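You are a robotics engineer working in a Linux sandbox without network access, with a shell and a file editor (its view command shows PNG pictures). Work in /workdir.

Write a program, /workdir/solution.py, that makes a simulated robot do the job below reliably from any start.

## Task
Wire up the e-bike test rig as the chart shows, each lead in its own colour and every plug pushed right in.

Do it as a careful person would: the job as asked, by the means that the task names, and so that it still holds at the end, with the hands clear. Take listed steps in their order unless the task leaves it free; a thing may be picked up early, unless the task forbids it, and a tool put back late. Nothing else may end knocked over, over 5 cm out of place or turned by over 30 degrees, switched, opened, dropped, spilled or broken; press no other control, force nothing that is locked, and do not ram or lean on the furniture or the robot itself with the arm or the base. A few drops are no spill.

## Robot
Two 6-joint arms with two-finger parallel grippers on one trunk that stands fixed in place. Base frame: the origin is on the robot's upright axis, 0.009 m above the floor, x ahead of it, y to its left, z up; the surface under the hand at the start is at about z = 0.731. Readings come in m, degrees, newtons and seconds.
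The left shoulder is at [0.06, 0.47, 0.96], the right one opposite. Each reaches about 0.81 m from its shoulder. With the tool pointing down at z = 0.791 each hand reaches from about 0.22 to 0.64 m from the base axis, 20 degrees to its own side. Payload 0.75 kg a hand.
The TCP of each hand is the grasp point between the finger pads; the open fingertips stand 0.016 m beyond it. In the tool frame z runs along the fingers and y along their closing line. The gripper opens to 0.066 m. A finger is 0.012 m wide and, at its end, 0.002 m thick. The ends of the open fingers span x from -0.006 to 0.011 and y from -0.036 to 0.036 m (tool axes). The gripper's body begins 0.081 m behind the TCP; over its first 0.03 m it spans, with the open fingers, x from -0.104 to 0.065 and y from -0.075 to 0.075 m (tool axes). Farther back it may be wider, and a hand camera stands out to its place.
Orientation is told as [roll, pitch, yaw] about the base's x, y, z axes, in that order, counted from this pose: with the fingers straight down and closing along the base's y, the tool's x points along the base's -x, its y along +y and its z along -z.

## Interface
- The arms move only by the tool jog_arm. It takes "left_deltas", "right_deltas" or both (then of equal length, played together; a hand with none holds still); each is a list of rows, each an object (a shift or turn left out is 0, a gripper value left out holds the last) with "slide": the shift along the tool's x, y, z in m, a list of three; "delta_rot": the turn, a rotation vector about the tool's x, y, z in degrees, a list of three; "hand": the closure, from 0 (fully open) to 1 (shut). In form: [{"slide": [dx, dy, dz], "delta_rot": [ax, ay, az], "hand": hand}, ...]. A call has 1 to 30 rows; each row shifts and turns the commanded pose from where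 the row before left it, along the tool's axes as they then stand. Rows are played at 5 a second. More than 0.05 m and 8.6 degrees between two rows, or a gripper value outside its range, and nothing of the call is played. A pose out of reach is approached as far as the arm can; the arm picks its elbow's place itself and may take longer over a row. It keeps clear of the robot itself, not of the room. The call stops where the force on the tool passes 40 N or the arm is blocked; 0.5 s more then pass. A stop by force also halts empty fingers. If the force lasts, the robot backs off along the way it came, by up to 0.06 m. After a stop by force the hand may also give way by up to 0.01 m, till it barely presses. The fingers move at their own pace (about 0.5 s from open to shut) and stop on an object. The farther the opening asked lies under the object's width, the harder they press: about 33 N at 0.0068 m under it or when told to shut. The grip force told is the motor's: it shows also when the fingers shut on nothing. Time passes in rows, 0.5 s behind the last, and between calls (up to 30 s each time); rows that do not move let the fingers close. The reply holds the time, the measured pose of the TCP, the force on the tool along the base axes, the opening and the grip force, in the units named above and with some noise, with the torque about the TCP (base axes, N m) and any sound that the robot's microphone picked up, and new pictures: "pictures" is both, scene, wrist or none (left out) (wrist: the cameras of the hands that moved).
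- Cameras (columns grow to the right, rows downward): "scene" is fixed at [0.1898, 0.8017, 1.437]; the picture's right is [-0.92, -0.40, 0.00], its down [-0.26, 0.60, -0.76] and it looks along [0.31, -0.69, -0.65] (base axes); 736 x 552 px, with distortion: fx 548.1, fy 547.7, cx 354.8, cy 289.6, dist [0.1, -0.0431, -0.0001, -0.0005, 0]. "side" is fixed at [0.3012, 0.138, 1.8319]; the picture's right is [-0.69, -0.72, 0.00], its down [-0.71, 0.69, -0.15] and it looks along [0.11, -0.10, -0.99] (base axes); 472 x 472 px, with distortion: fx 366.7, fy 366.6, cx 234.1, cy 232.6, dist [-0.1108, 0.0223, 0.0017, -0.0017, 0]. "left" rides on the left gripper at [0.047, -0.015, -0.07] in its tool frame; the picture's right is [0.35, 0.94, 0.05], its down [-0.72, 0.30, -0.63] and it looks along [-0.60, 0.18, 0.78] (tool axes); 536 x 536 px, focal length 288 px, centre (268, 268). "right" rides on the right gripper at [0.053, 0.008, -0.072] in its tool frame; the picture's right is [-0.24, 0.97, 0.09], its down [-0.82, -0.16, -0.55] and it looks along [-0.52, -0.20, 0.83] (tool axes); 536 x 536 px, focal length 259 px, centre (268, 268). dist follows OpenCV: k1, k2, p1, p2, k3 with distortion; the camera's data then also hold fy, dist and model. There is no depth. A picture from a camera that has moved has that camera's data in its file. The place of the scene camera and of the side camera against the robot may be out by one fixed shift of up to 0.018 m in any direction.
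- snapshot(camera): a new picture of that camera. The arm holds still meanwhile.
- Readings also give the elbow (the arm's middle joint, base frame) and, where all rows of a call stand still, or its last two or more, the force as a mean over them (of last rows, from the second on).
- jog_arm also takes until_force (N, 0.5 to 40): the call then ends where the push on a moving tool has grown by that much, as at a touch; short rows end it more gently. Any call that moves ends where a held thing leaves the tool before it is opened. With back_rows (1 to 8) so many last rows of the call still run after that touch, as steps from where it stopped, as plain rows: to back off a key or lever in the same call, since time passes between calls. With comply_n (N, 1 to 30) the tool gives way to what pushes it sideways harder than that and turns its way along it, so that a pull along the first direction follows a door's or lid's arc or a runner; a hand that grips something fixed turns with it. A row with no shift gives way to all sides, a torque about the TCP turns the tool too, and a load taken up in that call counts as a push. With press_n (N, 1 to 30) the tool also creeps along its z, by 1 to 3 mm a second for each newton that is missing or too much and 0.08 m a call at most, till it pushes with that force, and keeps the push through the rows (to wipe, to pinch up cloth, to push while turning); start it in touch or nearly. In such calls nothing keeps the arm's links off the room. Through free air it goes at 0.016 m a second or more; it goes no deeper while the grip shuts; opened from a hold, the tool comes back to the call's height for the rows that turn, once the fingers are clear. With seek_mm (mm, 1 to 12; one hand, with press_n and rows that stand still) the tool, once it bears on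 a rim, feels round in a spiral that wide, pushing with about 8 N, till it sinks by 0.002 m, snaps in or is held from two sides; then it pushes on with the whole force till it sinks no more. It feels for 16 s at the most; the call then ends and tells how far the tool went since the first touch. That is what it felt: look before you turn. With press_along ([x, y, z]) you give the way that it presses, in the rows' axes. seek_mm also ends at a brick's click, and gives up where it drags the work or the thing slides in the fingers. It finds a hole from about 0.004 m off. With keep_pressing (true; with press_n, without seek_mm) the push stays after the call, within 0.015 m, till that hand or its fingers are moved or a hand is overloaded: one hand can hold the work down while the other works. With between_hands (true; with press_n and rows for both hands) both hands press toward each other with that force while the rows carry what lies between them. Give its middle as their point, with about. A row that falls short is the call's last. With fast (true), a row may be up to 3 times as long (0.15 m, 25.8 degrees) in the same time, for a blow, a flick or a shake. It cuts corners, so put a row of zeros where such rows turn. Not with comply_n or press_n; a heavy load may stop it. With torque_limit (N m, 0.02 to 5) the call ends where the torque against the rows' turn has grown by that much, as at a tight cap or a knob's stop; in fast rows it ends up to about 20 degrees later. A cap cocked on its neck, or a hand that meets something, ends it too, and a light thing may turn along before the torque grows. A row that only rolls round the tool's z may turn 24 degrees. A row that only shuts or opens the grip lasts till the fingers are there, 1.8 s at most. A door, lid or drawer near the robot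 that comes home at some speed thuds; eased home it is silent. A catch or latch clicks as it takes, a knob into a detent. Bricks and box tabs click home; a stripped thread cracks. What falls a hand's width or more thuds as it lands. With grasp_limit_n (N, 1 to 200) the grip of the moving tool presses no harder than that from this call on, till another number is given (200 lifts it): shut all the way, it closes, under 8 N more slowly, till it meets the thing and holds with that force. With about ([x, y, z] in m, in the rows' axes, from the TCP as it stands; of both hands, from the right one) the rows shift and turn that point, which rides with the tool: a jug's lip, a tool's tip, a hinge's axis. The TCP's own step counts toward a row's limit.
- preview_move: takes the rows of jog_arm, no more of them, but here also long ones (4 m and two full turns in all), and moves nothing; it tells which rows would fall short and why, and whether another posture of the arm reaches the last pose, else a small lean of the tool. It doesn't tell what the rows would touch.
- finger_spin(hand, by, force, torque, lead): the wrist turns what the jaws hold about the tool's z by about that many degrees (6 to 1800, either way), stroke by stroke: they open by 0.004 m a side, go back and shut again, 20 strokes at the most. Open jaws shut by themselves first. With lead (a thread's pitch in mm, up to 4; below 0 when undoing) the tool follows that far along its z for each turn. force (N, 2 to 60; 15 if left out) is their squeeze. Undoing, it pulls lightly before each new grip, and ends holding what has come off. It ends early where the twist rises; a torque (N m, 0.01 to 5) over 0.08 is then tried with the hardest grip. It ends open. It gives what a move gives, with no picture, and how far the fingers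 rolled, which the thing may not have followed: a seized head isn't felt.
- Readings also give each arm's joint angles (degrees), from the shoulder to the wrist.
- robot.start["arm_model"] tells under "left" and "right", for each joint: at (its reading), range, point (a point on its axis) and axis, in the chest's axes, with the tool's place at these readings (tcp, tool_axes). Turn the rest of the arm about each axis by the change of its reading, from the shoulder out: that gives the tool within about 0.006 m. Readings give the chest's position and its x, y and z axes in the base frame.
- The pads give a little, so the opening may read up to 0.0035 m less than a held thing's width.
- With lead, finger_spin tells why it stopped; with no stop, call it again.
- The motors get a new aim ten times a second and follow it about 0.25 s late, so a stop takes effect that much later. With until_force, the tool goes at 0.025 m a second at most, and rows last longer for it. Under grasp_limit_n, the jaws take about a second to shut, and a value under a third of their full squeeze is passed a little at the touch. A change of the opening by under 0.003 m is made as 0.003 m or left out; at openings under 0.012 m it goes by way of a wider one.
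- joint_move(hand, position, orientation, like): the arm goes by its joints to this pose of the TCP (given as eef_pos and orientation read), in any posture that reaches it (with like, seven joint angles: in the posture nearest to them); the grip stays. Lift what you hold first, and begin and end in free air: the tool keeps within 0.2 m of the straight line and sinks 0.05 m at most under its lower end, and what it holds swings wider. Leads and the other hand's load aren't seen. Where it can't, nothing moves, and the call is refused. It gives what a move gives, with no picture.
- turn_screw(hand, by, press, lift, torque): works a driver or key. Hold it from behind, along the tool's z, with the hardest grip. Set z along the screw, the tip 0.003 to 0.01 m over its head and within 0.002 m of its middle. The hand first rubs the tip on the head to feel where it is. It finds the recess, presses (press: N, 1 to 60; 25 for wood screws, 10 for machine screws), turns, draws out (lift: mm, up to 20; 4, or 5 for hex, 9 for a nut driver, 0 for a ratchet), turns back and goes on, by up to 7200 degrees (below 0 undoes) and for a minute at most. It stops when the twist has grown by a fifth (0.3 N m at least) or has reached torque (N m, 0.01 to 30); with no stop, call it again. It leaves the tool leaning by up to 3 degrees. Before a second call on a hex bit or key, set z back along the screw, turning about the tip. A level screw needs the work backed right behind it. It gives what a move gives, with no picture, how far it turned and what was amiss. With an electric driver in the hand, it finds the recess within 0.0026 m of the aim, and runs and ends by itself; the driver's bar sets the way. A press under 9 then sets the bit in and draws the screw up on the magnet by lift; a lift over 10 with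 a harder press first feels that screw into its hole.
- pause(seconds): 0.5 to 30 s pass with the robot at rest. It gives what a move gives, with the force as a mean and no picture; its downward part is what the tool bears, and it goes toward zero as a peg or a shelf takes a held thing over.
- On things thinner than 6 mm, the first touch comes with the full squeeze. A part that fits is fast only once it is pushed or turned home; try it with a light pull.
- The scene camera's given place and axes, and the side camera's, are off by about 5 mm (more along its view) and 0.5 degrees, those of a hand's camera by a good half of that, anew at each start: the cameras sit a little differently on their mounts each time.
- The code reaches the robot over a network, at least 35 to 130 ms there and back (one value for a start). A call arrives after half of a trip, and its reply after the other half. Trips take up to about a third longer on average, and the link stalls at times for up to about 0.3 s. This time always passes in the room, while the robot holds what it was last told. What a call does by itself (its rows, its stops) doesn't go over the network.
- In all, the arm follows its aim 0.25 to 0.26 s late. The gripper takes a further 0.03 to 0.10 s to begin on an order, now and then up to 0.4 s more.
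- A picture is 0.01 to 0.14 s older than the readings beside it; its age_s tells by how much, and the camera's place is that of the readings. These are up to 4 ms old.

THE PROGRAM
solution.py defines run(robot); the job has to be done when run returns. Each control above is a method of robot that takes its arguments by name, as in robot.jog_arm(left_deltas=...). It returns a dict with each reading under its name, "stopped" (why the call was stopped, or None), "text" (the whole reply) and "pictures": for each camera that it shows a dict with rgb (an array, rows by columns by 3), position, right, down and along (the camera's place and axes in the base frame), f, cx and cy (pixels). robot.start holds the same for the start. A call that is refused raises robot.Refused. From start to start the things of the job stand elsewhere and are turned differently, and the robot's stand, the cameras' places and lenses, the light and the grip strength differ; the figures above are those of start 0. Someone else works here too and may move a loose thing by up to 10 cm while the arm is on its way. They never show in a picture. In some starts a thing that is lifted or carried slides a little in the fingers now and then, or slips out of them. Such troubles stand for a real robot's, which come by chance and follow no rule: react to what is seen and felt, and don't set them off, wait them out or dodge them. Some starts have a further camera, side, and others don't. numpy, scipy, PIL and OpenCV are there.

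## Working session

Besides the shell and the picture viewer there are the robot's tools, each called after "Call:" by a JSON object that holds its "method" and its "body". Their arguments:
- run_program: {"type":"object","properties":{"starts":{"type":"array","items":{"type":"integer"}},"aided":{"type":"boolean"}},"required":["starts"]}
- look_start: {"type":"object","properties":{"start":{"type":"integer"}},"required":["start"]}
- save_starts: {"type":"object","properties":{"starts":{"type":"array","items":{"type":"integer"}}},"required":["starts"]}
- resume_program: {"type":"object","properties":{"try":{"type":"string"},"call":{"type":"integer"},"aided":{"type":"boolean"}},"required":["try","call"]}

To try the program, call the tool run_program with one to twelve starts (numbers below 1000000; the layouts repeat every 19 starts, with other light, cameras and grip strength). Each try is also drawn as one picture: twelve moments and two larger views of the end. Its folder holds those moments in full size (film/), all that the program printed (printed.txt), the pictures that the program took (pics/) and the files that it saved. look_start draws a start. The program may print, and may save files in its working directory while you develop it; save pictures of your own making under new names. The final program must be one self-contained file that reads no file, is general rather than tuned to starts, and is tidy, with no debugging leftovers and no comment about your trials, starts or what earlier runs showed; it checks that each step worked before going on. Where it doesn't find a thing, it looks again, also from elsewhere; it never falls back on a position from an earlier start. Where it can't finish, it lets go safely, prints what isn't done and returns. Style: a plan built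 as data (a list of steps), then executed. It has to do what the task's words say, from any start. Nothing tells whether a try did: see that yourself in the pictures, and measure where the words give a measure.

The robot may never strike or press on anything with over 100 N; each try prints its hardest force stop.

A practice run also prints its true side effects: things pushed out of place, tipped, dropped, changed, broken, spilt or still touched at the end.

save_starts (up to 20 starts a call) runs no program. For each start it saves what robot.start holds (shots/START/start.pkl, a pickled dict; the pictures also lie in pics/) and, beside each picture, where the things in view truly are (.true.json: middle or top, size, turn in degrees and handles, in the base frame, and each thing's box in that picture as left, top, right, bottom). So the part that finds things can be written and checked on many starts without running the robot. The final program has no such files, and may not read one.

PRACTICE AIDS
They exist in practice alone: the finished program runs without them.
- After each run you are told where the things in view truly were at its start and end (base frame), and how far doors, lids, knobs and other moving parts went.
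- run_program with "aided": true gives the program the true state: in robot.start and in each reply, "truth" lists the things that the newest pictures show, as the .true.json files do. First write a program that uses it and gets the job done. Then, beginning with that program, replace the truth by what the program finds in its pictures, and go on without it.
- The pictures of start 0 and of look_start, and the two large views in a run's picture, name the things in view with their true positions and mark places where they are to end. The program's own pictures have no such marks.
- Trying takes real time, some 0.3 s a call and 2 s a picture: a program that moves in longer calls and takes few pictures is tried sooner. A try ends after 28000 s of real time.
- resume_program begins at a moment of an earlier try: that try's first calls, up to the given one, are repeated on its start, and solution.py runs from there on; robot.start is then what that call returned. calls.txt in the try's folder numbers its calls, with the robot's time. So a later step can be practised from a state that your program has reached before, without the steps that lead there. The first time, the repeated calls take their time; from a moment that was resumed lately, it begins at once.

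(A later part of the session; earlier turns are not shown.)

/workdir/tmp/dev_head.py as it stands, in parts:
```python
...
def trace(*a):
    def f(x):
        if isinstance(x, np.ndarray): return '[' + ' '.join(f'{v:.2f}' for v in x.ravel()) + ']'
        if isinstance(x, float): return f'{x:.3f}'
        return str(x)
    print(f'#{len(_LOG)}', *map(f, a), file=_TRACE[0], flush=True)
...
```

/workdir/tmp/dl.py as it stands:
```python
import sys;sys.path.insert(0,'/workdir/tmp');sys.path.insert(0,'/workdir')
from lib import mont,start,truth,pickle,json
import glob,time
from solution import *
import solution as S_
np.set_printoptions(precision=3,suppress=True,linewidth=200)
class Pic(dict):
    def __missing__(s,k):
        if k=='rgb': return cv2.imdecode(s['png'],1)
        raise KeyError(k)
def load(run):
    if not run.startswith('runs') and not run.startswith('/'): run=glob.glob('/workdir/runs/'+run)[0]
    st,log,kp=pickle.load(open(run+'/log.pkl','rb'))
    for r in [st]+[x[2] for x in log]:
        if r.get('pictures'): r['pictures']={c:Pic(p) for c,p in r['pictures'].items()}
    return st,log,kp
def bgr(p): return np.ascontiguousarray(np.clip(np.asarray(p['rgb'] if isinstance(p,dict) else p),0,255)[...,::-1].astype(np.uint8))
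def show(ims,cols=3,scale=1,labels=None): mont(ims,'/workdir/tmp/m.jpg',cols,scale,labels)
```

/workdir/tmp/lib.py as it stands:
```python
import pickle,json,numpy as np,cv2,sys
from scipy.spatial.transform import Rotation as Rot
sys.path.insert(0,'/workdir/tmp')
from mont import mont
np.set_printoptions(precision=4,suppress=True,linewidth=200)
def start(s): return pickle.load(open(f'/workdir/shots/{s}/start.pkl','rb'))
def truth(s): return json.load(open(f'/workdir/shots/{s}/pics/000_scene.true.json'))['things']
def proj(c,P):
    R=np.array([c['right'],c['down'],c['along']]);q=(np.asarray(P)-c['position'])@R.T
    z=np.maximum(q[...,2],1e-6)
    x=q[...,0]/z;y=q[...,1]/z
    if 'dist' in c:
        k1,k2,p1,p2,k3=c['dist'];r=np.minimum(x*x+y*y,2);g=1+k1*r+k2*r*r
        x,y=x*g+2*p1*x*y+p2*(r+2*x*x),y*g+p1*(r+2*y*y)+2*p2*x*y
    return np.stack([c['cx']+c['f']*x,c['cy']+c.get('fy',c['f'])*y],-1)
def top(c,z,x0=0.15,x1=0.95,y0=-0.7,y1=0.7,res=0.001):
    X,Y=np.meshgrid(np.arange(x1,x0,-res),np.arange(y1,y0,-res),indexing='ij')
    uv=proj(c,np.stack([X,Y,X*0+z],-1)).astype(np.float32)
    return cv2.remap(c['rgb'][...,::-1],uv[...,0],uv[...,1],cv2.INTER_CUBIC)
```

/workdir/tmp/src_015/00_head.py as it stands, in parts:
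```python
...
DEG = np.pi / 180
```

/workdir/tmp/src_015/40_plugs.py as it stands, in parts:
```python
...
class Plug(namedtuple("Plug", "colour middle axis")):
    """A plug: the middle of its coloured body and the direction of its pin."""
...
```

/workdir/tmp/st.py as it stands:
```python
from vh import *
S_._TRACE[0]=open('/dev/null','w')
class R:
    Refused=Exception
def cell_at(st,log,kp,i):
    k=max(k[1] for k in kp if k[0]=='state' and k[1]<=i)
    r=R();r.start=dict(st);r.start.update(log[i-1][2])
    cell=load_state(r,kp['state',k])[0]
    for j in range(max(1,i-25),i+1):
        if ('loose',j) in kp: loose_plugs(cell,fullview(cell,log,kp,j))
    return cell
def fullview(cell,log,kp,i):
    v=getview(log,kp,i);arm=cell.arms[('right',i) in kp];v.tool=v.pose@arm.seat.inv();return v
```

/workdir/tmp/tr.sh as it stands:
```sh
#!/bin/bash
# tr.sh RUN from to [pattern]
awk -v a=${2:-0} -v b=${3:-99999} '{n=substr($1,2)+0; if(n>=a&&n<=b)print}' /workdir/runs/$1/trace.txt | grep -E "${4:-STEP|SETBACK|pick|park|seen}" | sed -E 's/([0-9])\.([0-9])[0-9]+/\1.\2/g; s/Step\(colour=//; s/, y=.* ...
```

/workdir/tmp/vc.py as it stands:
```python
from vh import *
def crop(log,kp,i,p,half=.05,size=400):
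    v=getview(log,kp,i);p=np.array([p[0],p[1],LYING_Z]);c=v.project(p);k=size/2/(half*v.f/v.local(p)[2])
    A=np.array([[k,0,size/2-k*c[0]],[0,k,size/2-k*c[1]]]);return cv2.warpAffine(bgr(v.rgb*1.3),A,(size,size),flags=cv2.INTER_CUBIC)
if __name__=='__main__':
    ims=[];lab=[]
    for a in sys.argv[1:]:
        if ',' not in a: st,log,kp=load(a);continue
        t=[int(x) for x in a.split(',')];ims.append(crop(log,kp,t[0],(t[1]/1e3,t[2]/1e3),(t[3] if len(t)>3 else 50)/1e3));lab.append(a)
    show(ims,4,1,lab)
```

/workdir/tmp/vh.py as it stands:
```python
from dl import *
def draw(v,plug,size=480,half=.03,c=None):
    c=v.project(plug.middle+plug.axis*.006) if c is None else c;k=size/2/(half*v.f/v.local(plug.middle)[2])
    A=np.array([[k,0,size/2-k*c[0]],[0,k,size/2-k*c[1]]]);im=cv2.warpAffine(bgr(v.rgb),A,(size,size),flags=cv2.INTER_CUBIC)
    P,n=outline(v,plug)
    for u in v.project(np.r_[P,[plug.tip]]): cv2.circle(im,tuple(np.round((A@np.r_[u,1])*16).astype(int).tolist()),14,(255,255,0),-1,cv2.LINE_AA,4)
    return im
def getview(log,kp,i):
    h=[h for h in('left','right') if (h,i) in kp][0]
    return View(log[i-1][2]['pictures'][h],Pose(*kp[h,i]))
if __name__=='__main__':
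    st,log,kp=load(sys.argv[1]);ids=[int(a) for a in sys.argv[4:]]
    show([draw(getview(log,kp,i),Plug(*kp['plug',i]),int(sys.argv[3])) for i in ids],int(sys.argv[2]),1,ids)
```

View /workdir/tmp/m.jpg

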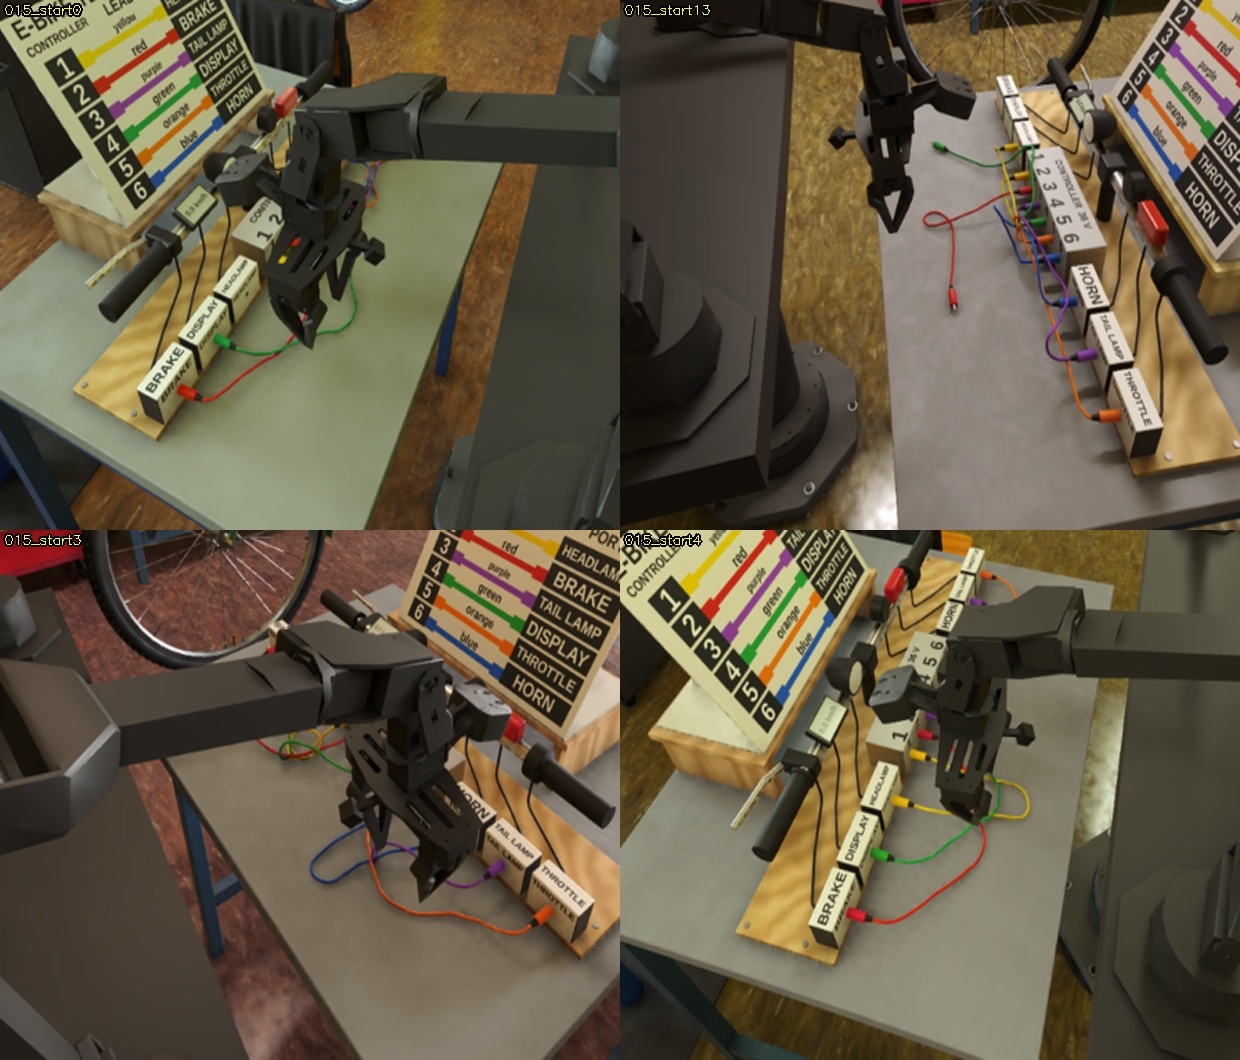

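```bash
cd /workdir/tmp && cat > vb.py <<'E'
from vh import *
import re
ims=[];lab=[];lo,hi=map(float,sys.argv[2:4]);key=sys.argv[4] if len(sys.argv)>4 else 'held'
for d in sorted(glob.glob('/workdir/runs/'+sys.argv[1])):
    st,log,kp=load(d)
    for l in open(d+'/trace.txt'):
        t=l.split()
        if t[1]==key:
            sh=float(t[2 if key=='held' else 4])
            if lo<=sh<hi:
                i=int(t[0][1:]);ims.append(draw(getview(log,kp,i),Plug(*kp['plug',i]),310,.036));lab.append(f"{d.split('start')[-1]}#{i} {sh:.2f}")
show(ims[:25],5,1,lab[:25])
E
python3 vb.py '015*' 0 .6
```

```text
(no output)
```

View /workdir/tmp/m.jpg

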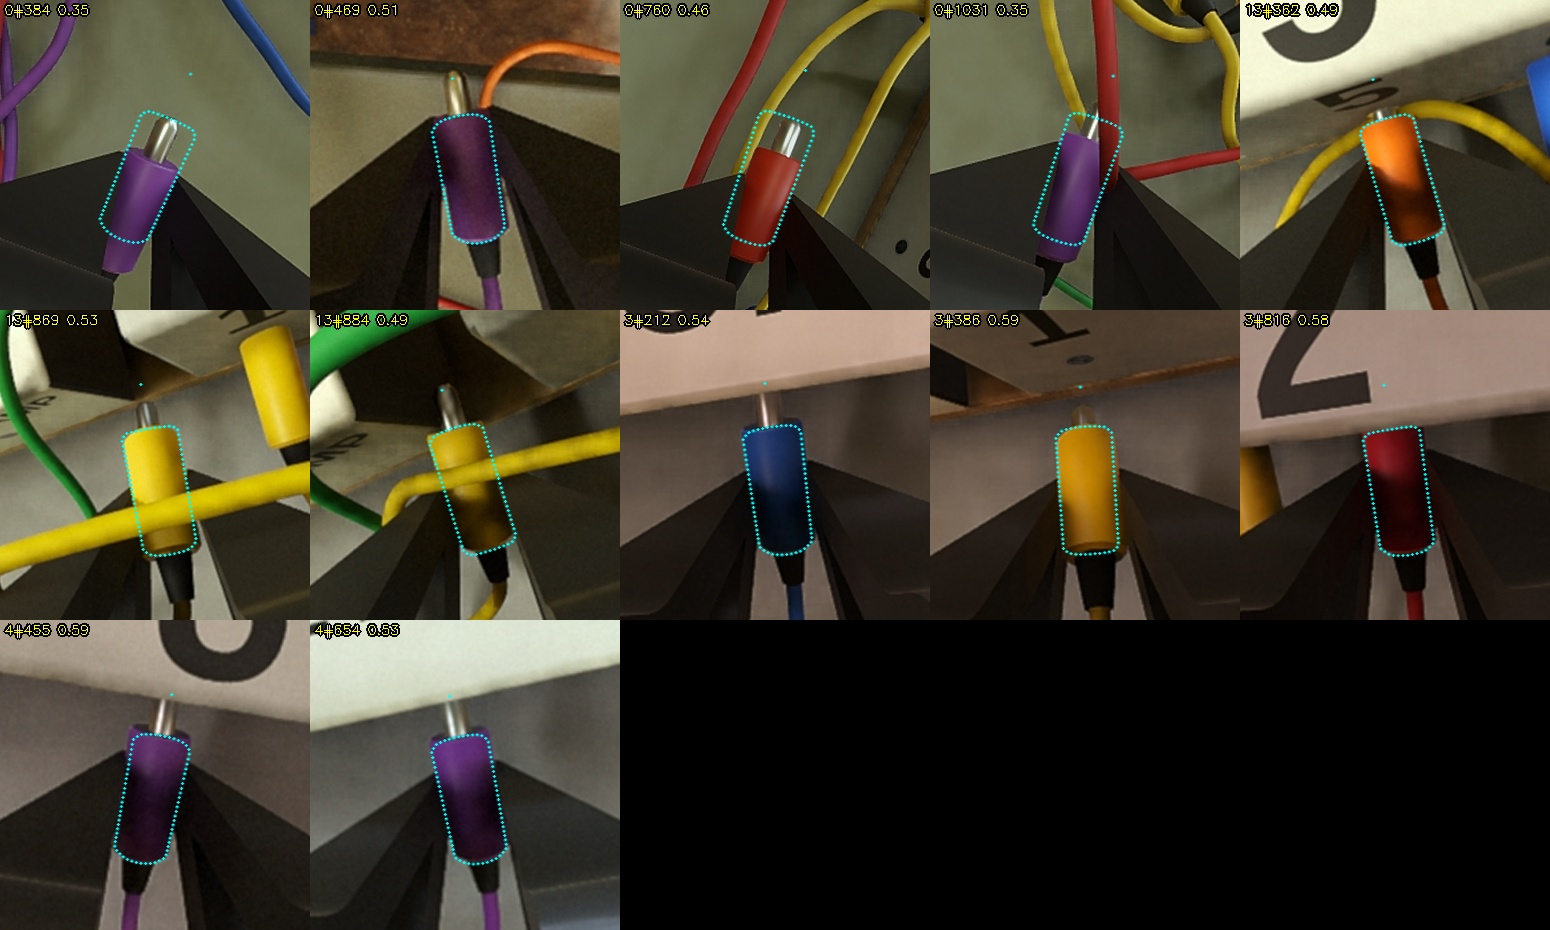

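```bash
cd /workdir/tmp && ./tr.sh 015_start0 378 384 "lower|grasp|pick|loose|held|cal" 150;./tr.sh 015_start0 755 760 "lower|grasp|pick|loose|held|cal" 150; cat > t9.py <<'E'
from dl import *
import re
for d in sorted(glob.glob('/workdir/runs/'+sys.argv[1])):
    out=[];f=0
    for l in open(d+'/trace.txt'):
        t=l.split();v=[float(x) for x in re.findall(r'-?\d+\.?\d*',l)]
        if t[1]=='pick': h=v[5]*DEG;arm=t[3][0]
        if t[1]=='lower': m=v[1:4];F=v[7:10]
        if t[1]=='grasp':
            out.append(f"{arm}{m[0]*np.cos(h)+m[1]*np.sin(h):.0f},{-m[0]*np.sin(h)+m[1]*np.cos(h):.0f},{m[2]:.0f}/{F[2]:.0f}")
    print(d[-8:],' '.join(out))
E
python3 t9.py '015*'
```

```text
#378 cal right 51 [-0.3 -0.1 -1.2 -0.1 0.2 0.1] 1.9
#378 loose purple(-142,-128,-29.0,46) purple(-286,-156,-29.1,-150) orange(-214,103,-30.0,75) green(-216,305,-30.4,62) orange(-260,115,-29.9,75) green(
#378 pick 6.5 left [-141.6 -128.4 -28.9] 46.2 [12.0 -9.0] True [-60.7 60.4 37.6 10.9 77.9 70.5]
#380 cal left 0 [0.0 0.0 0.0 0.0 0.0 0.0] 0.0
#380 loose purple(-142,-129,-25.4,46) red(-211,-201,-26.8,-102)
#382 lower [2.6 6.0 -3.1 1.2 0.5 0.0] [-9.7 13.7 16.2]
#383 grasp -0.0 0.0 11.5
#384 cal left 0 [0.0 0.0 0.0 0.0 0.0 0.0] 0.0
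#384 held 0.3 [5.6 0.3 12.1] [56.0 0.3 11.9] tip [-130.3 -119.6 36.5] [41.3 0.0] w 11.5
#755 cal left 38 [0.4 0.5 -0.2 0.2 0.0 0.2] 1.7
#755 loose orange(-240,99,-29.3,89) red(-88,41,-25.4,92) yellow(-36,127,-26.5,138)
#755 pick 2.6 left [-88.0 40.8 -25.4] 92.0 [19.0 -9.0] True [-46.6 55.8 47.4 16.0 86.3 38.0]
#756 cal left 10 [0.5 0.5 -0.0 0.1 -0.0 -0.0] 1.0
#756 loose red(-88,41,-27.2,89) purple(-85,-10,-24.9,105)
#758 lower [0.7 3.4 -1.0 0.6 0.2 -0.0] [-0.4 2.4 5.7]
#759 grasp -0.0 0.0 11.5
#760 cal left 5 [0.4 0.6 0.1 0.1 -0.1 0.0] 1.1
#760 held 0.4 [13.8 -2.6 4.7] [54.2 -2.0 18.3] tip [-89.1 56.3 44.3] [57.2 0.1] w 11.5
5_start0 l-4,-0,-3/8 r-2,1,-0/2 l-0,2,-1/8 l-4,0,4/2 l-2,0,-1/1 l1,-1,-1/7 l-1,-1,-2/2 r2,-2,-5/6 r-0,0,-2/5 l6,2,-3/16 r2,-0,-2/2 r-1,-0,-3/2 l-1,0,2/4 l0,-1,-1/7 l2,-1,-2/8 l3,-1,-1/6 l-6,2,-2/3 l0,-2,-1/8 l-4,-5,-1/8 l1,-0,1/19 l-1,-2,-1/10 r-2,1,-2/9 l3,-6,-0/6 l-0,-2,-0/2
_start13 r1,-3,3/4 r2,-2,5/9 r1,2,0/8 r-1,-2,-1/5 r-1,2,-0/12 r-2,1,-0/19 r-2,1,-3/5 r-3,2,2/8 r1,1,-2/8 r1,-3,5/8 r1,-1,1/7 r1,-1,2/5 r-1,-1,-2/2 r-1,-2,-4/2 r0,0,2/16 r-1,-1,0/4 r-2,-1,-0/8 r2,3,-0/2
5_start3 r-2,2,-1/6 r-2,0,-2/6 r1,2,-1/4 l-2,1,-3/8 r-1,2,-1/5 r0,-1,-2/3 r1,-1,-1/5 r-2,-4,1/6 r0,-1,-2/6 r-0,0,-3/2 r-0,-2,-1/3 l-0,3,-5/4 r-0,-2,-1/2 r-1,-2,1/12 r-1,-0,-1/11 r0,0,-1/8 l-1,1,-0/6 l2,2,-3/6 r3,-1,-2/10 r0,-4,5/10 r-0,-2,-1/5 l1,-1,-3/3
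5_start4 l3,3,-1/10 l2,-1,0/15 l0,-1,-1/7 r3,2,-1/9 l2,-1,-1/14 l1,1,-0/10 r0,1,-1/4 r2,-2,-1/15 l-1,-4,2/16 l-2,1,-1/12 l1,0,1/6 l2,2,-2/8 l-1,-3,-1/3 r2,-0,0/10 l1,1,-2/3 l2,2,-0/24 l3,-0,-1/22 l0,2,-2/12
```

```bash
cd /workdir/tmp && ./tr.sh 015_start4 969 982 "." 170; ./tr.sh 015_start4 1210 1223 "." 250;
```

```text
#969 slack left lead [-0.1 -0.2 -0.2 0.5 -0.1 -0.4] way +-++-+ miss [-3.0 1.8 0.2 -0.1 -0.0 0.0]
#969 cal left 45 [0.3 -0.3 0.5 -0.1 0.0 0.0] 0.5
#969 loose green(-206,330,-29.8,70) green(-253,337,-29.8,-106)
#969 pick 1.8 left [-253.0 336.9 -29.8] -105.8 [25.0 0.0] True [30.0 9.6 133.5 -19.9 56.3 -29.1]
#970 slack left lead [0.3 0.3 -1.1 -0.1 0.5 -0.0] way ++--+- miss [-0.8 -1.3 -0.1 0.2 -0.3 -0.1]
#970 cal left 0 [0.0 0.0 0.0 0.0 0.0 0.0] 0.0
#970 loose green(-251,344,-28.2,73) green(-206,331,-28.5,70)
#970 pick 0.4 left [-251.1 344.1 -28.1] 73.1 [25.0 0.0] True [-25.1 -3.3 151.5 38.5 41.4 51.7]
#971 slack left lead [0.2 -0.7 -0.0 0.6 -0.0 0.2] way --++-+ miss [-1.1 -0.7 0.1 -0.1 -0.0 0.1]
#971 cal left 0 [0.0 0.0 0.0 0.0 0.0 0.0] 0.0
#971 loose green(-251,343,-30.4,74) green(-204,330,-30.1,70)
#972 slack left lead [0.4 -0.7 0.0 -0.8 0.1 1.2] way 0+0+-- miss [-0.5 0.1 -3.2 0.3 0.3 -0.5]
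#973 !! 1086.9 stops so far: 1, the hardest at 41 N stopped in row 5 (left hand): the force on the tool passed its limit at 41 N (the readings are from after the stop); t
#973 SETBACK a move was cut short (stopped in row 5 (left hand): the force on the tool passed its limit at 41 N (the readings are from after the stop); the commanded pose
#973 STEP 'green', 'controller 4'
#974 !! 1088.4 stops so far: 1, the hardest at 41 N
#974 slack left lead [0.1 0.3 -0.6 0.5 -0.3 -0.4] way 0-0-++ miss [3.3 -0.5 5.0 -0.2 -0.8 0.2]
#975 !! 1089.2 stops so far: 1, the hardest at 41 N
#976 !! 1091.6 stops so far: 1, the hardest at 41 N
#976 slack left lead [0.1 -0.4 -0.9 -0.2 0.5 -0.3] way ++--+- miss [4.3 2.7 -1.2 0.4 -0.7 -0.3]
#976 cal left 22 [0.1 -0.2 0.4 -0.0 -0.1 -0.0] 0.7
#976 loose green(-252,344,-31.0,73) green(-206,331,-30.3,71)
#976 pick 0.4 left [-205.8 330.6 -30.3] 70.7 [25.0 0.0] True [-23.6 3.2 143.3 38.9 41.3 55.7]
#977 !! 1094.4 stops so far: 1, the hardest at 41 N
#977 slack left lead [-0.4 -0.2 -0.1 -0.3 0.2 0.4] way -0++-+ miss [1.8 3.1 0.6 0.1 -0.4 0.2]
#977 cal left 0 [0.0 0.0 0.0 0.0 0.0 0.0] 0.0
#977 loose green(-251,343,-29.4,73) green(-205,330,-29.7,70)
#978 !! 1096.2 stops so far: 1, the hardest at 41 N
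#978 slack left lead [-0.0 0.0 -0.2 0.1 0.0 0.0] way 0+++-- miss [-0.7 1.1 1.4 -0.0 -0.2 0.8]
#979 !! 1097.8 stops so far: 1, the hardest at 41 N
#979 lower [-1.4 2.1 -0.5 0.3 -0.3 1.0] [-11.3 -1.7 23.5]
#980 !! 1099.0 stops so far: 1, the hardest at 41 N
#980 grasp -0.0 0.0 11.2
#981 !! 1101.0 stops so far: 1, the hardest at 41 N
#981 slack left lead [0.2 -0.8 -0.4 0.3 -0.1 -0.2] way --0-++ miss [0.9 -1.2 -0.0 0.0 0.1 -0.4]
#981 cal left 0 [0.0 0.0 0.0 0.0 0.0 0.0] 0.0
#981 held 1.0 [2.7 0.2 12.5] [51.9 0.1 24.2] tip [-201.1 335.8 31.2] [53.8 -0.0] w 11.2
#982 !! 1104.7 stops so far: 1, the hardest at 41 N
#982 slack left lead [-0.0 -0.4 -1.1 -0.4 0.1 0.5] way -+---+ miss [2.3 3.8 -1.9 0.3 -0.2 0.2]
#982 cal left 5 [0.0 0.0 0.4 0.0 -0.0 -0.0] 0.2
#982 held 0.8 [3.1 -0.0 11.7] [51.9 -0.2 24.2] tip [-37.5 -15.4 31.4] [0.5 0.3] w 11.2
#982 entry 0.4 0.0 [-46.8 33.4 93.5 29.5 38.0 113.4]
#1210 !! 1337.5 stops so far: 1, the hardest at 41 N
#1211 !! 1339.3 stops so far: 1, the hardest at 41 N
#1211 slack left lead [0.1 -1.7 0.2 0.0 0.2 0.0] way --+--+ miss [-0.5 -1.0 -0.9 0.4 0.3 -0.3]
#1211 cal left 29 [0.0 -0.0 0.1 -0.0 -0.0 0.0] 0.0
#1211 seen green 0.2 1.0 [9.9 0.0 0.1] [-0.7 0.5]
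#1212 !! 1341.3 left hand out of reach, approached as far as the arm can: row 2 (row 2: the arm can't take that pose from this posture; short by 0.0 m and 12.0 degrees) stops so far: 1, the hardest at 41 N
#1213 !! 1342.3 stops so far: 1, the hardest at 41 N
#1214 !! 1347.6 stops so far: 1, the hardest at 41 N
#1214 slack left lead [-0.0 -0.2 -0.8 0.4 0.0 -0.1] way -+-+++ miss [-0.2 -1.0 0.2 -0.0 0.0 -0.0]
#1214 cal left 19 [0.5 -0.1 0.1 0.1 0.2 -0.0] 0.9
#1214 seen yellow 0.1 0.9 [10.2 0.5 -1.3] [0.5 -1.1]
#1214 seen purple 0.0 0.9 [10.3 -0.2 -0.9] [0.6 -1.6]
#1214 seen red 0.0 0.9 [10.5 0.1 -0.6] [-0.1 -1.0]
#1215 !! 1349.5 stops so far: 1, the hardest at 41 N
#1215 slack left lead [0.1 -0.3 -0.9 0.1 0.3 -0.0] way -+--+- miss [0.1 -1.3 0.8 -0.1 -0.3 -0.2]
#1215 cal left 18 [-0.1 0.1 -0.0 0.0 0.0 -0.0] 0.1
#1215 seen blue -0.1 0.8 [10.6 -0.5 -0.6] [-0.8 -1.2]
#1215 seen orange -0.0 0.9 [10.4 0.0 -0.4] [0.9 -1.0]
#1215 seen green -0.0 0.8 [10.3 0.1 -0.7] [-0.7 -1.3]
#1216 !! 1352.8 stops so far: 1, the hardest at 41 N
#1216 slack left lead [0.2 -0.9 -0.0 -0.2 -0.1 0.0] way +-+-+- miss [-2.5 1.0 0.8 0.3 0.2 -0.0]
#1217 !! 1356.0 stops so far: 1, the hardest at 41 N
#1217 slack right lead [0.2 -0.9 -0.2 -0.4 0.2 0.6] way ++---- miss [2.0 2.5 -0.8 0.0 -0.0 0.3]
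#1217 cal right 31 [-0.0 -0.2 -0.3 -0.0 0.0 -0.0] 0.2
#1217 seen purple -0.2 0.8 [10.3 -0.2 -0.8] [-2.0 -1.1]
#1217 seen blue -0.1 0.9 [10.3 0.3 -0.6] [-1.1 -1.5]
#1217 seen orange -0.3 0.8 [10.0 -0.7 -0.4] [-3.1 -0.5]
#1217 STEP 'yellow', 'HEADLAMP'
#1218 !! 1359.2 stops so far: 1, the hardest at 41 N
#1218 slack right lead [-0.1 -2.7 0.8 0.2 1.1 0.7] way --++++ miss [6.7 1.2 -3.0 -0.1 -0.4 0.7]
#1219 !! 1362.5 stops so far: 1, the hardest at 41 N
#1219 slack left lead [0.1 -0.5 -0.5 -0.0 -0.2 0.3] way 0+0+-+ miss [0.7 1.2 -2.4 0.1 0.1 0.2]
#1219 cal left 12 [-0.0 -0.0 -0.0 -0.0 0.0 -0.0] 0.0
#1219 seen yellow 0.1 0.9 [10.2 0.0 -1.2] [0.3 -0.8]
#1219 STEP 'red', 'BRAKE'
#1220 !! 1368.1 stops so far: 1, the hardest at 41 N
#1220 slack left lead [0.1 -1.3 0.0 -0.6 -0.0 0.6] way +0+--- miss [-0.2 1.4 -0.1 0.0 0.0 0.4]
#1220 cal left 15 [-0.1 -0.0 -0.6 -0.2 -0.0 -0.0] 1.0
#1220 seen red 0.3 0.9 [10.4 -0.1 -0.3] [0.3 -0.4]
#1220 STEP 'green', 'DISPLAY'
#1221 !! 1369.3 left hand out of reach, approached as far as the arm can: row 1 (row 1: the arm can't take that pose from this posture; short by 0.0 m and 2.0 degrees) stops so far: 1, the hardest at 41 N
#1221 SETBACK a move was cut short (out of reach)
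#1221 STEP 'green', 'DISPLAY'
#1222 !! 1370.5 stops so far: 1, the hardest at 41 N
#1223 !! 1371.3 left hand out of reach, approached as far as the arm can: row 1 (row 1: the arm can't take that pose from this posture; short by 0.0 m and 6.0 degrees) stops so far: 1, the hardest at 41 N
#1223 SETBACK a move was cut short (out of reach)
#1223 STEP 'green', 'DISPLAY'
```

```bash
cd /workdir/tmp && ./tr.sh 015_start0 391 393 loose; ./tr.sh 015_start13 122 124 loose;./tr.sh 015_start3 586 589 loose; ./tr.sh 015_start3 568 582 loose 100; python3 vc.py 015_start0 391,-179,-18 392,-179,-18 346,0,125,70 015_start13 122,-176,56 123,-176,56 015_start3 586,-109,145 588,-109,145 015_start4 969,-253,337
```

```text
#391 loose purple(-307,-106,-29.7,-165) purple(-178,-16,-27.9,70) red(-219,-190,-29.1,-105)
#392 loose red(-208,-208,-28.7,-100)
#393 loose purple(-308,-107,-29.9,-162) red(-209,-205,-30.9,-99)
#122 loose orange(-182,99,-28.5,87) orange(-125,102,-27.0,99) blue(-71,-22,-31.9,79) yellow(-177,56,-28.4,79)
#123 loose blue(-73,-19,-28.3,80) orange(-182,101,-28.8,87) orange(-125,103,-26.6,99)
#124 loose orange(-182,100,-30.6,87) orange(-124,103,-29.6,99) blue(-73,-20,-29.7,77)
#586 loose green(-109,145,-28.5,77)
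#587 loose orange(-140,29,-24.6,79)
#588 loose orange(-194,12,-27.5,75) orange(-140,27,-25.5,77)
#589 loose
#569 loose orange(-140,27,-25.6,78) orange(-194,12,-27.8,75)
#570 loose
#572 loose orange(-193,13,-29.3,75) red(-222,-274,-29.4,-80) red(-176,-270,-30.0,-86) orange(-140,26
#573 loose red(-222,-273,-26.8,-80) red(-176,-269,-27.4,-86)
#574 loose orange(-139,26,-25.8,78) orange(-192,17,-27.5,72)
#575 loose orange(-143,30,-21.6,79)
#577 loose
#579 loose orange(-194,12,-27.1,75) orange(-141,24,-23.8,77) red(-223,-272,-27.3,-80) red(-176,-268,
#580 loose red(-223,-273,-28.1,-80) red(-176,-269,-26.3,-86)
#582 loose orange(-194,13,-25.8,76) orange(-142,28,-23.1,79)
#582 SETBACK no loose green plug was found
```

View /workdir/tmp/m.jpg

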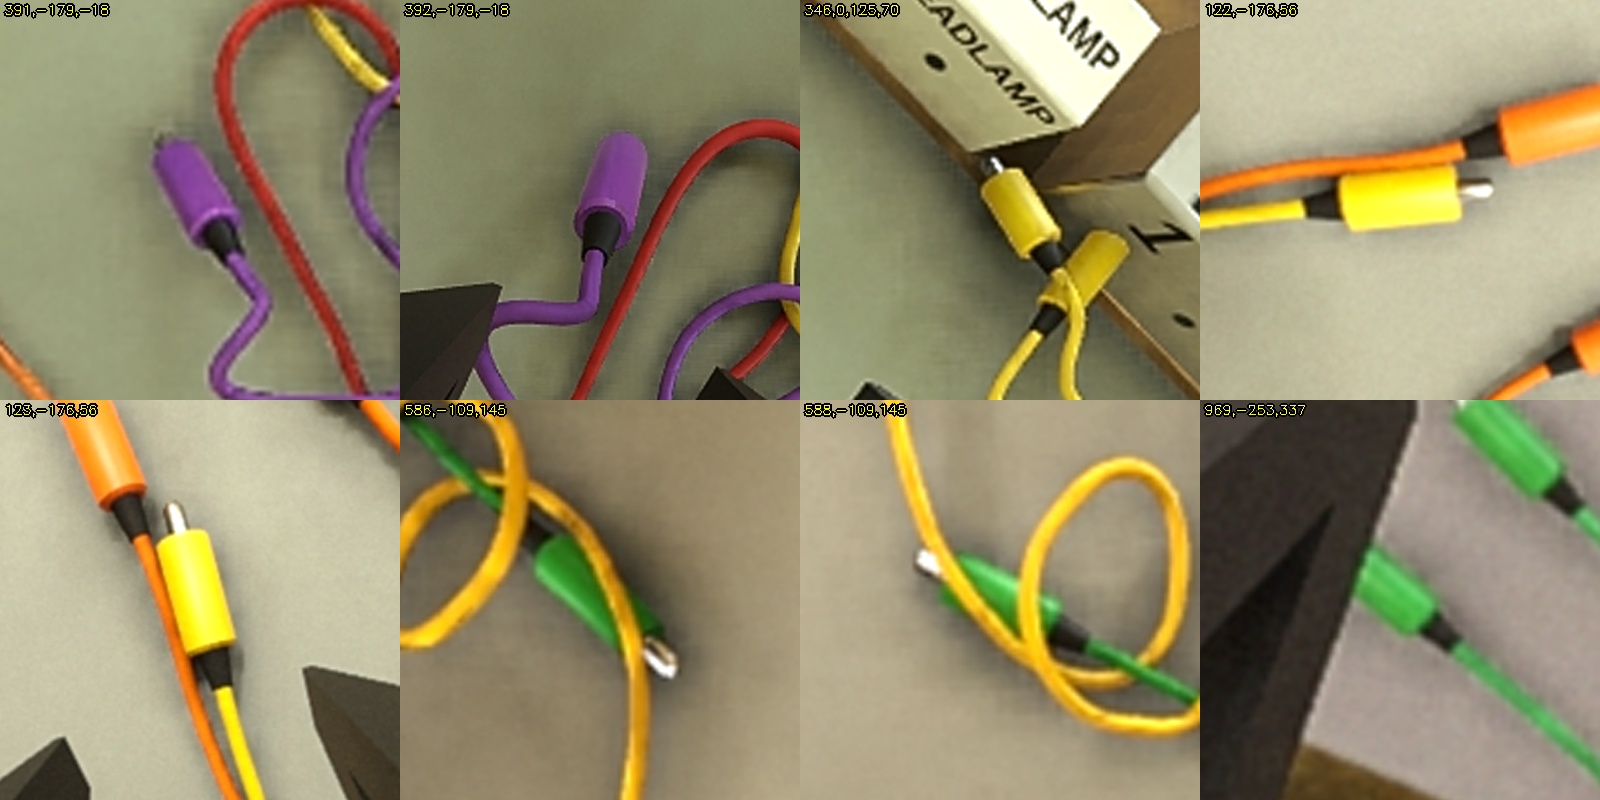

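```bash
cd /workdir/tmp && cat > t9.py <<'E'
from st import *
st,log,kp=load('015_start4')
for i in list(range(1210,1215))+list(range(1219,1228)):
    n,k,r,_=log[i-1];print(i,n,r['left_joint angles'],len(k.get('left_deltas',[])),k.get('fast'))
for i in (971,972,973,977,978,979): print(i,log[i-1][2]['left_contact_force'])
E
python3 t9.py; ./tr.sh 015_start13 925 931 "seen|cal"; python3 vb.py '015*' 0 .66 seen
```

```text
1210 jog_arm [9.6, 26.9, 0.0, 116.5, 143.6, -18.0, 39.1] 7 None
1211 jog_arm [10.6, 17.2, 0.0, 121.3, 150.5, -23.0, 32.1] 6 False
1212 jog_arm [6.9, 11.5, 0.0, 131.3, 119.7, -3.9, 56.2] 5 True
1213 joint_move [6.7, 11.5, 0.0, 131.5, 118.3, -4.0, 57.7] 0 None
1214 jog_arm [42.8, 20.2, 0.0, 108.2, -37.1, 33.1, -110.7] 23 True
1219 jog_arm [25.7, 19.1, 0.0, 121.7, -42.2, 24.0, -120.7] 13 True
1220 jog_arm [-12.3, 15.2, 0.0, 127.8, 39.3, 16.6, 132.6] 24 True
1221 jog_arm [-2.2, 14.0, 0.0, 133.6, 35.6, 1.6, 142.1] 4 True
1222 joint_move [-2.4, 14.0, 0.0, 133.7, 34.9, 1.5, 142.8] 0 None
1223 jog_arm [-2.4, 14.0, 0.0, 133.8, 34.8, 1.3, 142.8] 4 True
1224 joint_move [-2.7, 14.0, 0.0, 133.9, 36.0, 1.2, 141.5] 0 None
1225 jog_arm [-2.7, 14.0, 0.0, 133.9, 35.1, 1.2, 142.6] 4 True
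1226 joint_move [-2.9, 14.0, 0.0, 133.9, 33.6, 1.2, 144.1] 0 None
1227 jog_arm [-2.9, 14.0, 0.0, 134.0, 33.4, 0.9, 144.2] 4 True
971 [3.2, -0.9, -2.2]
972 [-0.8, -0.1, 1.0]
973 [-1.3, -0.9, 3.4]
977 [0.9, 0.4, 1.3]
978 [0.8, 0.6, 0.3]
979 [-11.3, -1.7, 23.5]
#929 cal right 29 [-0.3 -0.1 0.1 -0.0 -0.0 0.0] 0.3
#929 seen yellow 0.1 0.9 [10.5 0.5 -1.2] [1.0 -0.9]
#930 cal right 18 [-0.1 -0.0 0.5 0.1 -0.0 -0.0] 0.7
#930 seen orange -0.3 0.9 [9.8 -0.5 -0.2] [-4.4 -0.4]
#931 cal right 33 [-0.1 0.3 0.6 0.0 -0.1 -0.0] 0.8
```

View /workdir/tmp/m.jpg

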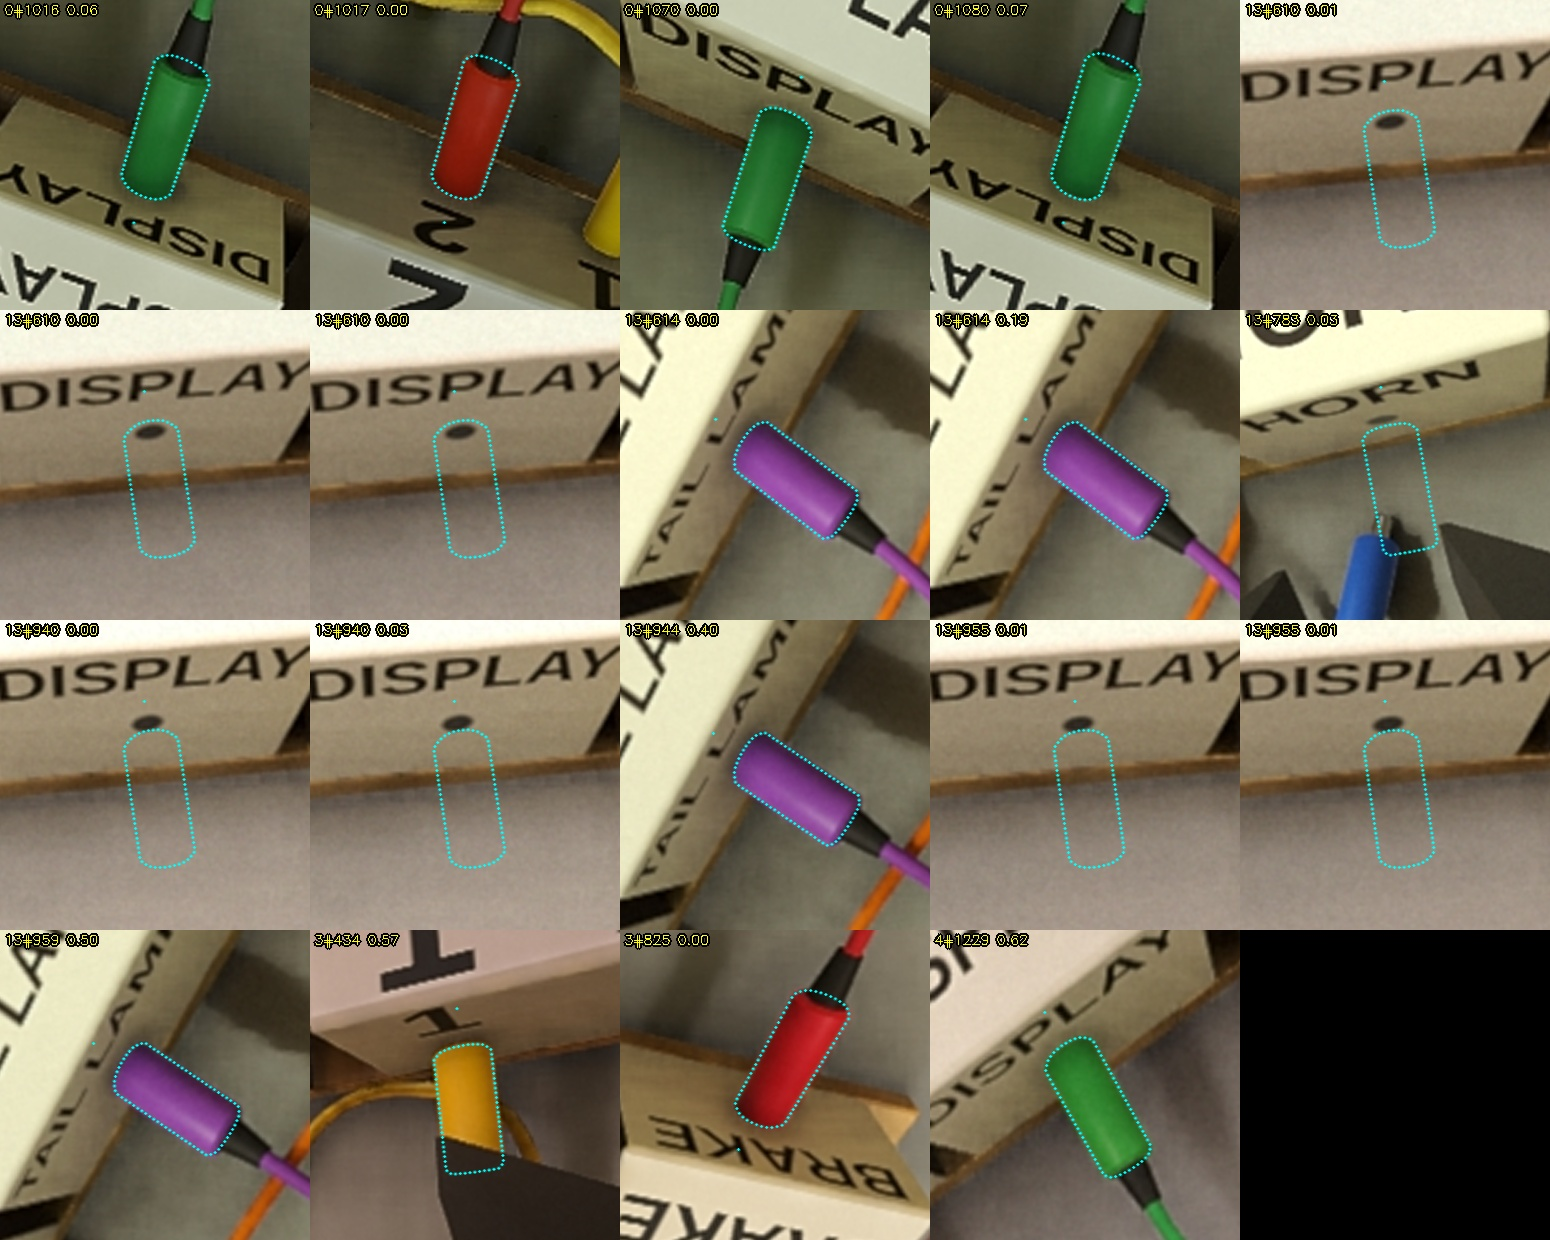

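```bash
cd /workdir && ls runs/015_start3 shots shots/0; cat runs/015_start3/printed.txt | tail -5; python3 - <<'E'
import json,glob
f=sorted(glob.glob('shots/0/pics/*scene*.true.json'))[0]
for t in json.load(open(f))[:30] if isinstance(json.load(open(f)),list) else json.load(open(f)).items(): print(str(t)[:200])
E
```

```text
runs/015_start3:
calls.txt
film
film.png
log.pkl
pics
printed.txt
solution.py
trace.txt

shots:
0
1
10
11
12
13
14
15
16
17
18
19
2
3
4
5
6
7
8
9

shots/0:
pics
start.pkl
red lead to controller 2: no hand can take the plug where it lies
red lead to controller 2: no hand can take the plug where it lies
green lead to DISPLAY: a move was cut short (stopped in row 4 (right hand): the held thing left the tool; the commanded pose is now the measured one)
12 of 12 plugs are right in.
real 1927 cpu 88 pics 211
('time_s', 0.0)
('things', [{'name': 'yellow lead', 'centre': [0.431, -0.004, 0.747], 'corners': [[0.406, -0.09, 0.751], [0.407, -0.09, 0.756], [0.474, 0.084, 0.737], [0.435, 0.1, 0.737]], 'top_z': 0.779, 'box': [363
```

```bash
cd /workdir && python3 - <<'E'
import json,glob,numpy as np
for s in range(20):
    T={}
    for f in sorted(glob.glob(f'shots/{s}/pics/*.true.json')):
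        for t in json.load(open(f))['things']: T[t['name']]=t
    if s==0: print(list(T))
    print(s,' '.join(f"{n[0]}({t['centre'][0]:.2f},{t['centre'][1]:+.2f})" for n,t in sorted(T.items()) if n.endswith('lead')))
E
```

```text
['yellow lead', 'yellow plug', 'red lead', 'red plug', 'purple lead', 'purple plug', 'green lead', 'green plug', 'orange lead', 'orange plug', 'blue lead']
0 b(0.44,+0.34) g(0.28,+0.32) o(0.29,+0.10) p(0.42,-0.17) r(0.38,-0.11) y(0.43,-0.00)
1 b(0.43,+0.25) g(0.32,+0.27) o(0.41,-0.11) p(0.43,-0.28) r(0.41,-0.11) y(0.38,-0.03)
2 b(0.44,+0.29) g(0.37,+0.37) o(0.45,+0.16) p(0.44,-0.17) r(0.38,-0.07) y(0.39,+0.01)
3 b(0.49,+0.15) g(0.38,+0.04) o(0.40,-0.21) p(0.52,-0.22) r(0.38,-0.26) y(0.51,-0.09)
4 b(0.37,+0.30) g(0.27,+0.38) o(0.26,+0.10) p(0.48,-0.12) r(0.28,-0.03) y(0.41,+0.16)
5 b(0.41,+0.41) g(0.38,+0.30) o(0.36,+0.08) p(0.50,-0.08) r(0.31,-0.13) y(0.51,+0.11)
6 b(0.45,+0.30) g(0.36,+0.28) o(0.43,+0.17) p(0.48,-0.06) r(0.31,-0.17) y(0.45,-0.01)
7 b(0.38,+0.25) g(0.29,+0.26) o(0.45,+0.00) p(0.47,-0.20) r(0.30,-0.15) y(0.48,-0.12)
8 b(0.48,+0.39) g(0.30,+0.28) o(0.38,-0.01) p(0.50,-0.00) r(0.30,-0.13) y(0.50,+0.08)
9 b(0.48,+0.39) g(0.39,+0.36) o(0.32,+0.05) p(0.46,-0.12) r(0.32,-0.15) y(0.44,-0.03)
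10 b(0.47,-0.06) g(0.39,-0.05) o(0.45,-0.25) p(0.53,-0.46) r(0.48,-0.41) y(0.54,-0.28)
11 b(0.44,+0.15) g(0.24,+0.13) o(0.34,-0.10) p(0.38,-0.35) r(0.32,-0.24) y(0.45,-0.15)
12 b(0.37,+0.23) g(0.28,+0.26) o(0.30,-0.20) p(0.30,-0.17) r(0.27,-0.24) y(0.38,-0.12)
13 b(0.58,-0.05) g(0.45,-0.03) o(0.50,-0.28) p(0.40,-0.52) r(0.42,-0.44) y(0.53,-0.35)
14 b(0.47,+0.22) g(0.29,+0.24) o(0.34,-0.06) p(0.37,-0.25) r(0.35,-0.19) y(0.36,-0.18)
15 b(0.44,+0.18) g(0.29,+0.23) o(0.31,-0.09) p(0.43,-0.23) r(0.29,-0.24) y(0.48,-0.04)
16 b(0.51,-0.07) g(0.40,-0.05) o(0.44,-0.27) p(0.57,-0.50) r(0.44,-0.49) y(0.56,-0.39)
17 b(0.44,+0.26) g(0.26,+0.14) o(0.34,-0.07) p(0.42,-0.26) r(0.27,-0.20) y(0.48,-0.10)
18 b(0.36,+0.34) g(0.41,+0.28) o(0.27,-0.05) p(0.38,-0.17) r(0.35,-0.05) y(0.36,+0.09)
19 b(0.43,+0.14) g(0.27,+0.12) o(0.28,-0.10) p(0.41,-0.36) r(0.37,-0.31) y(0.42,-0.20)
```

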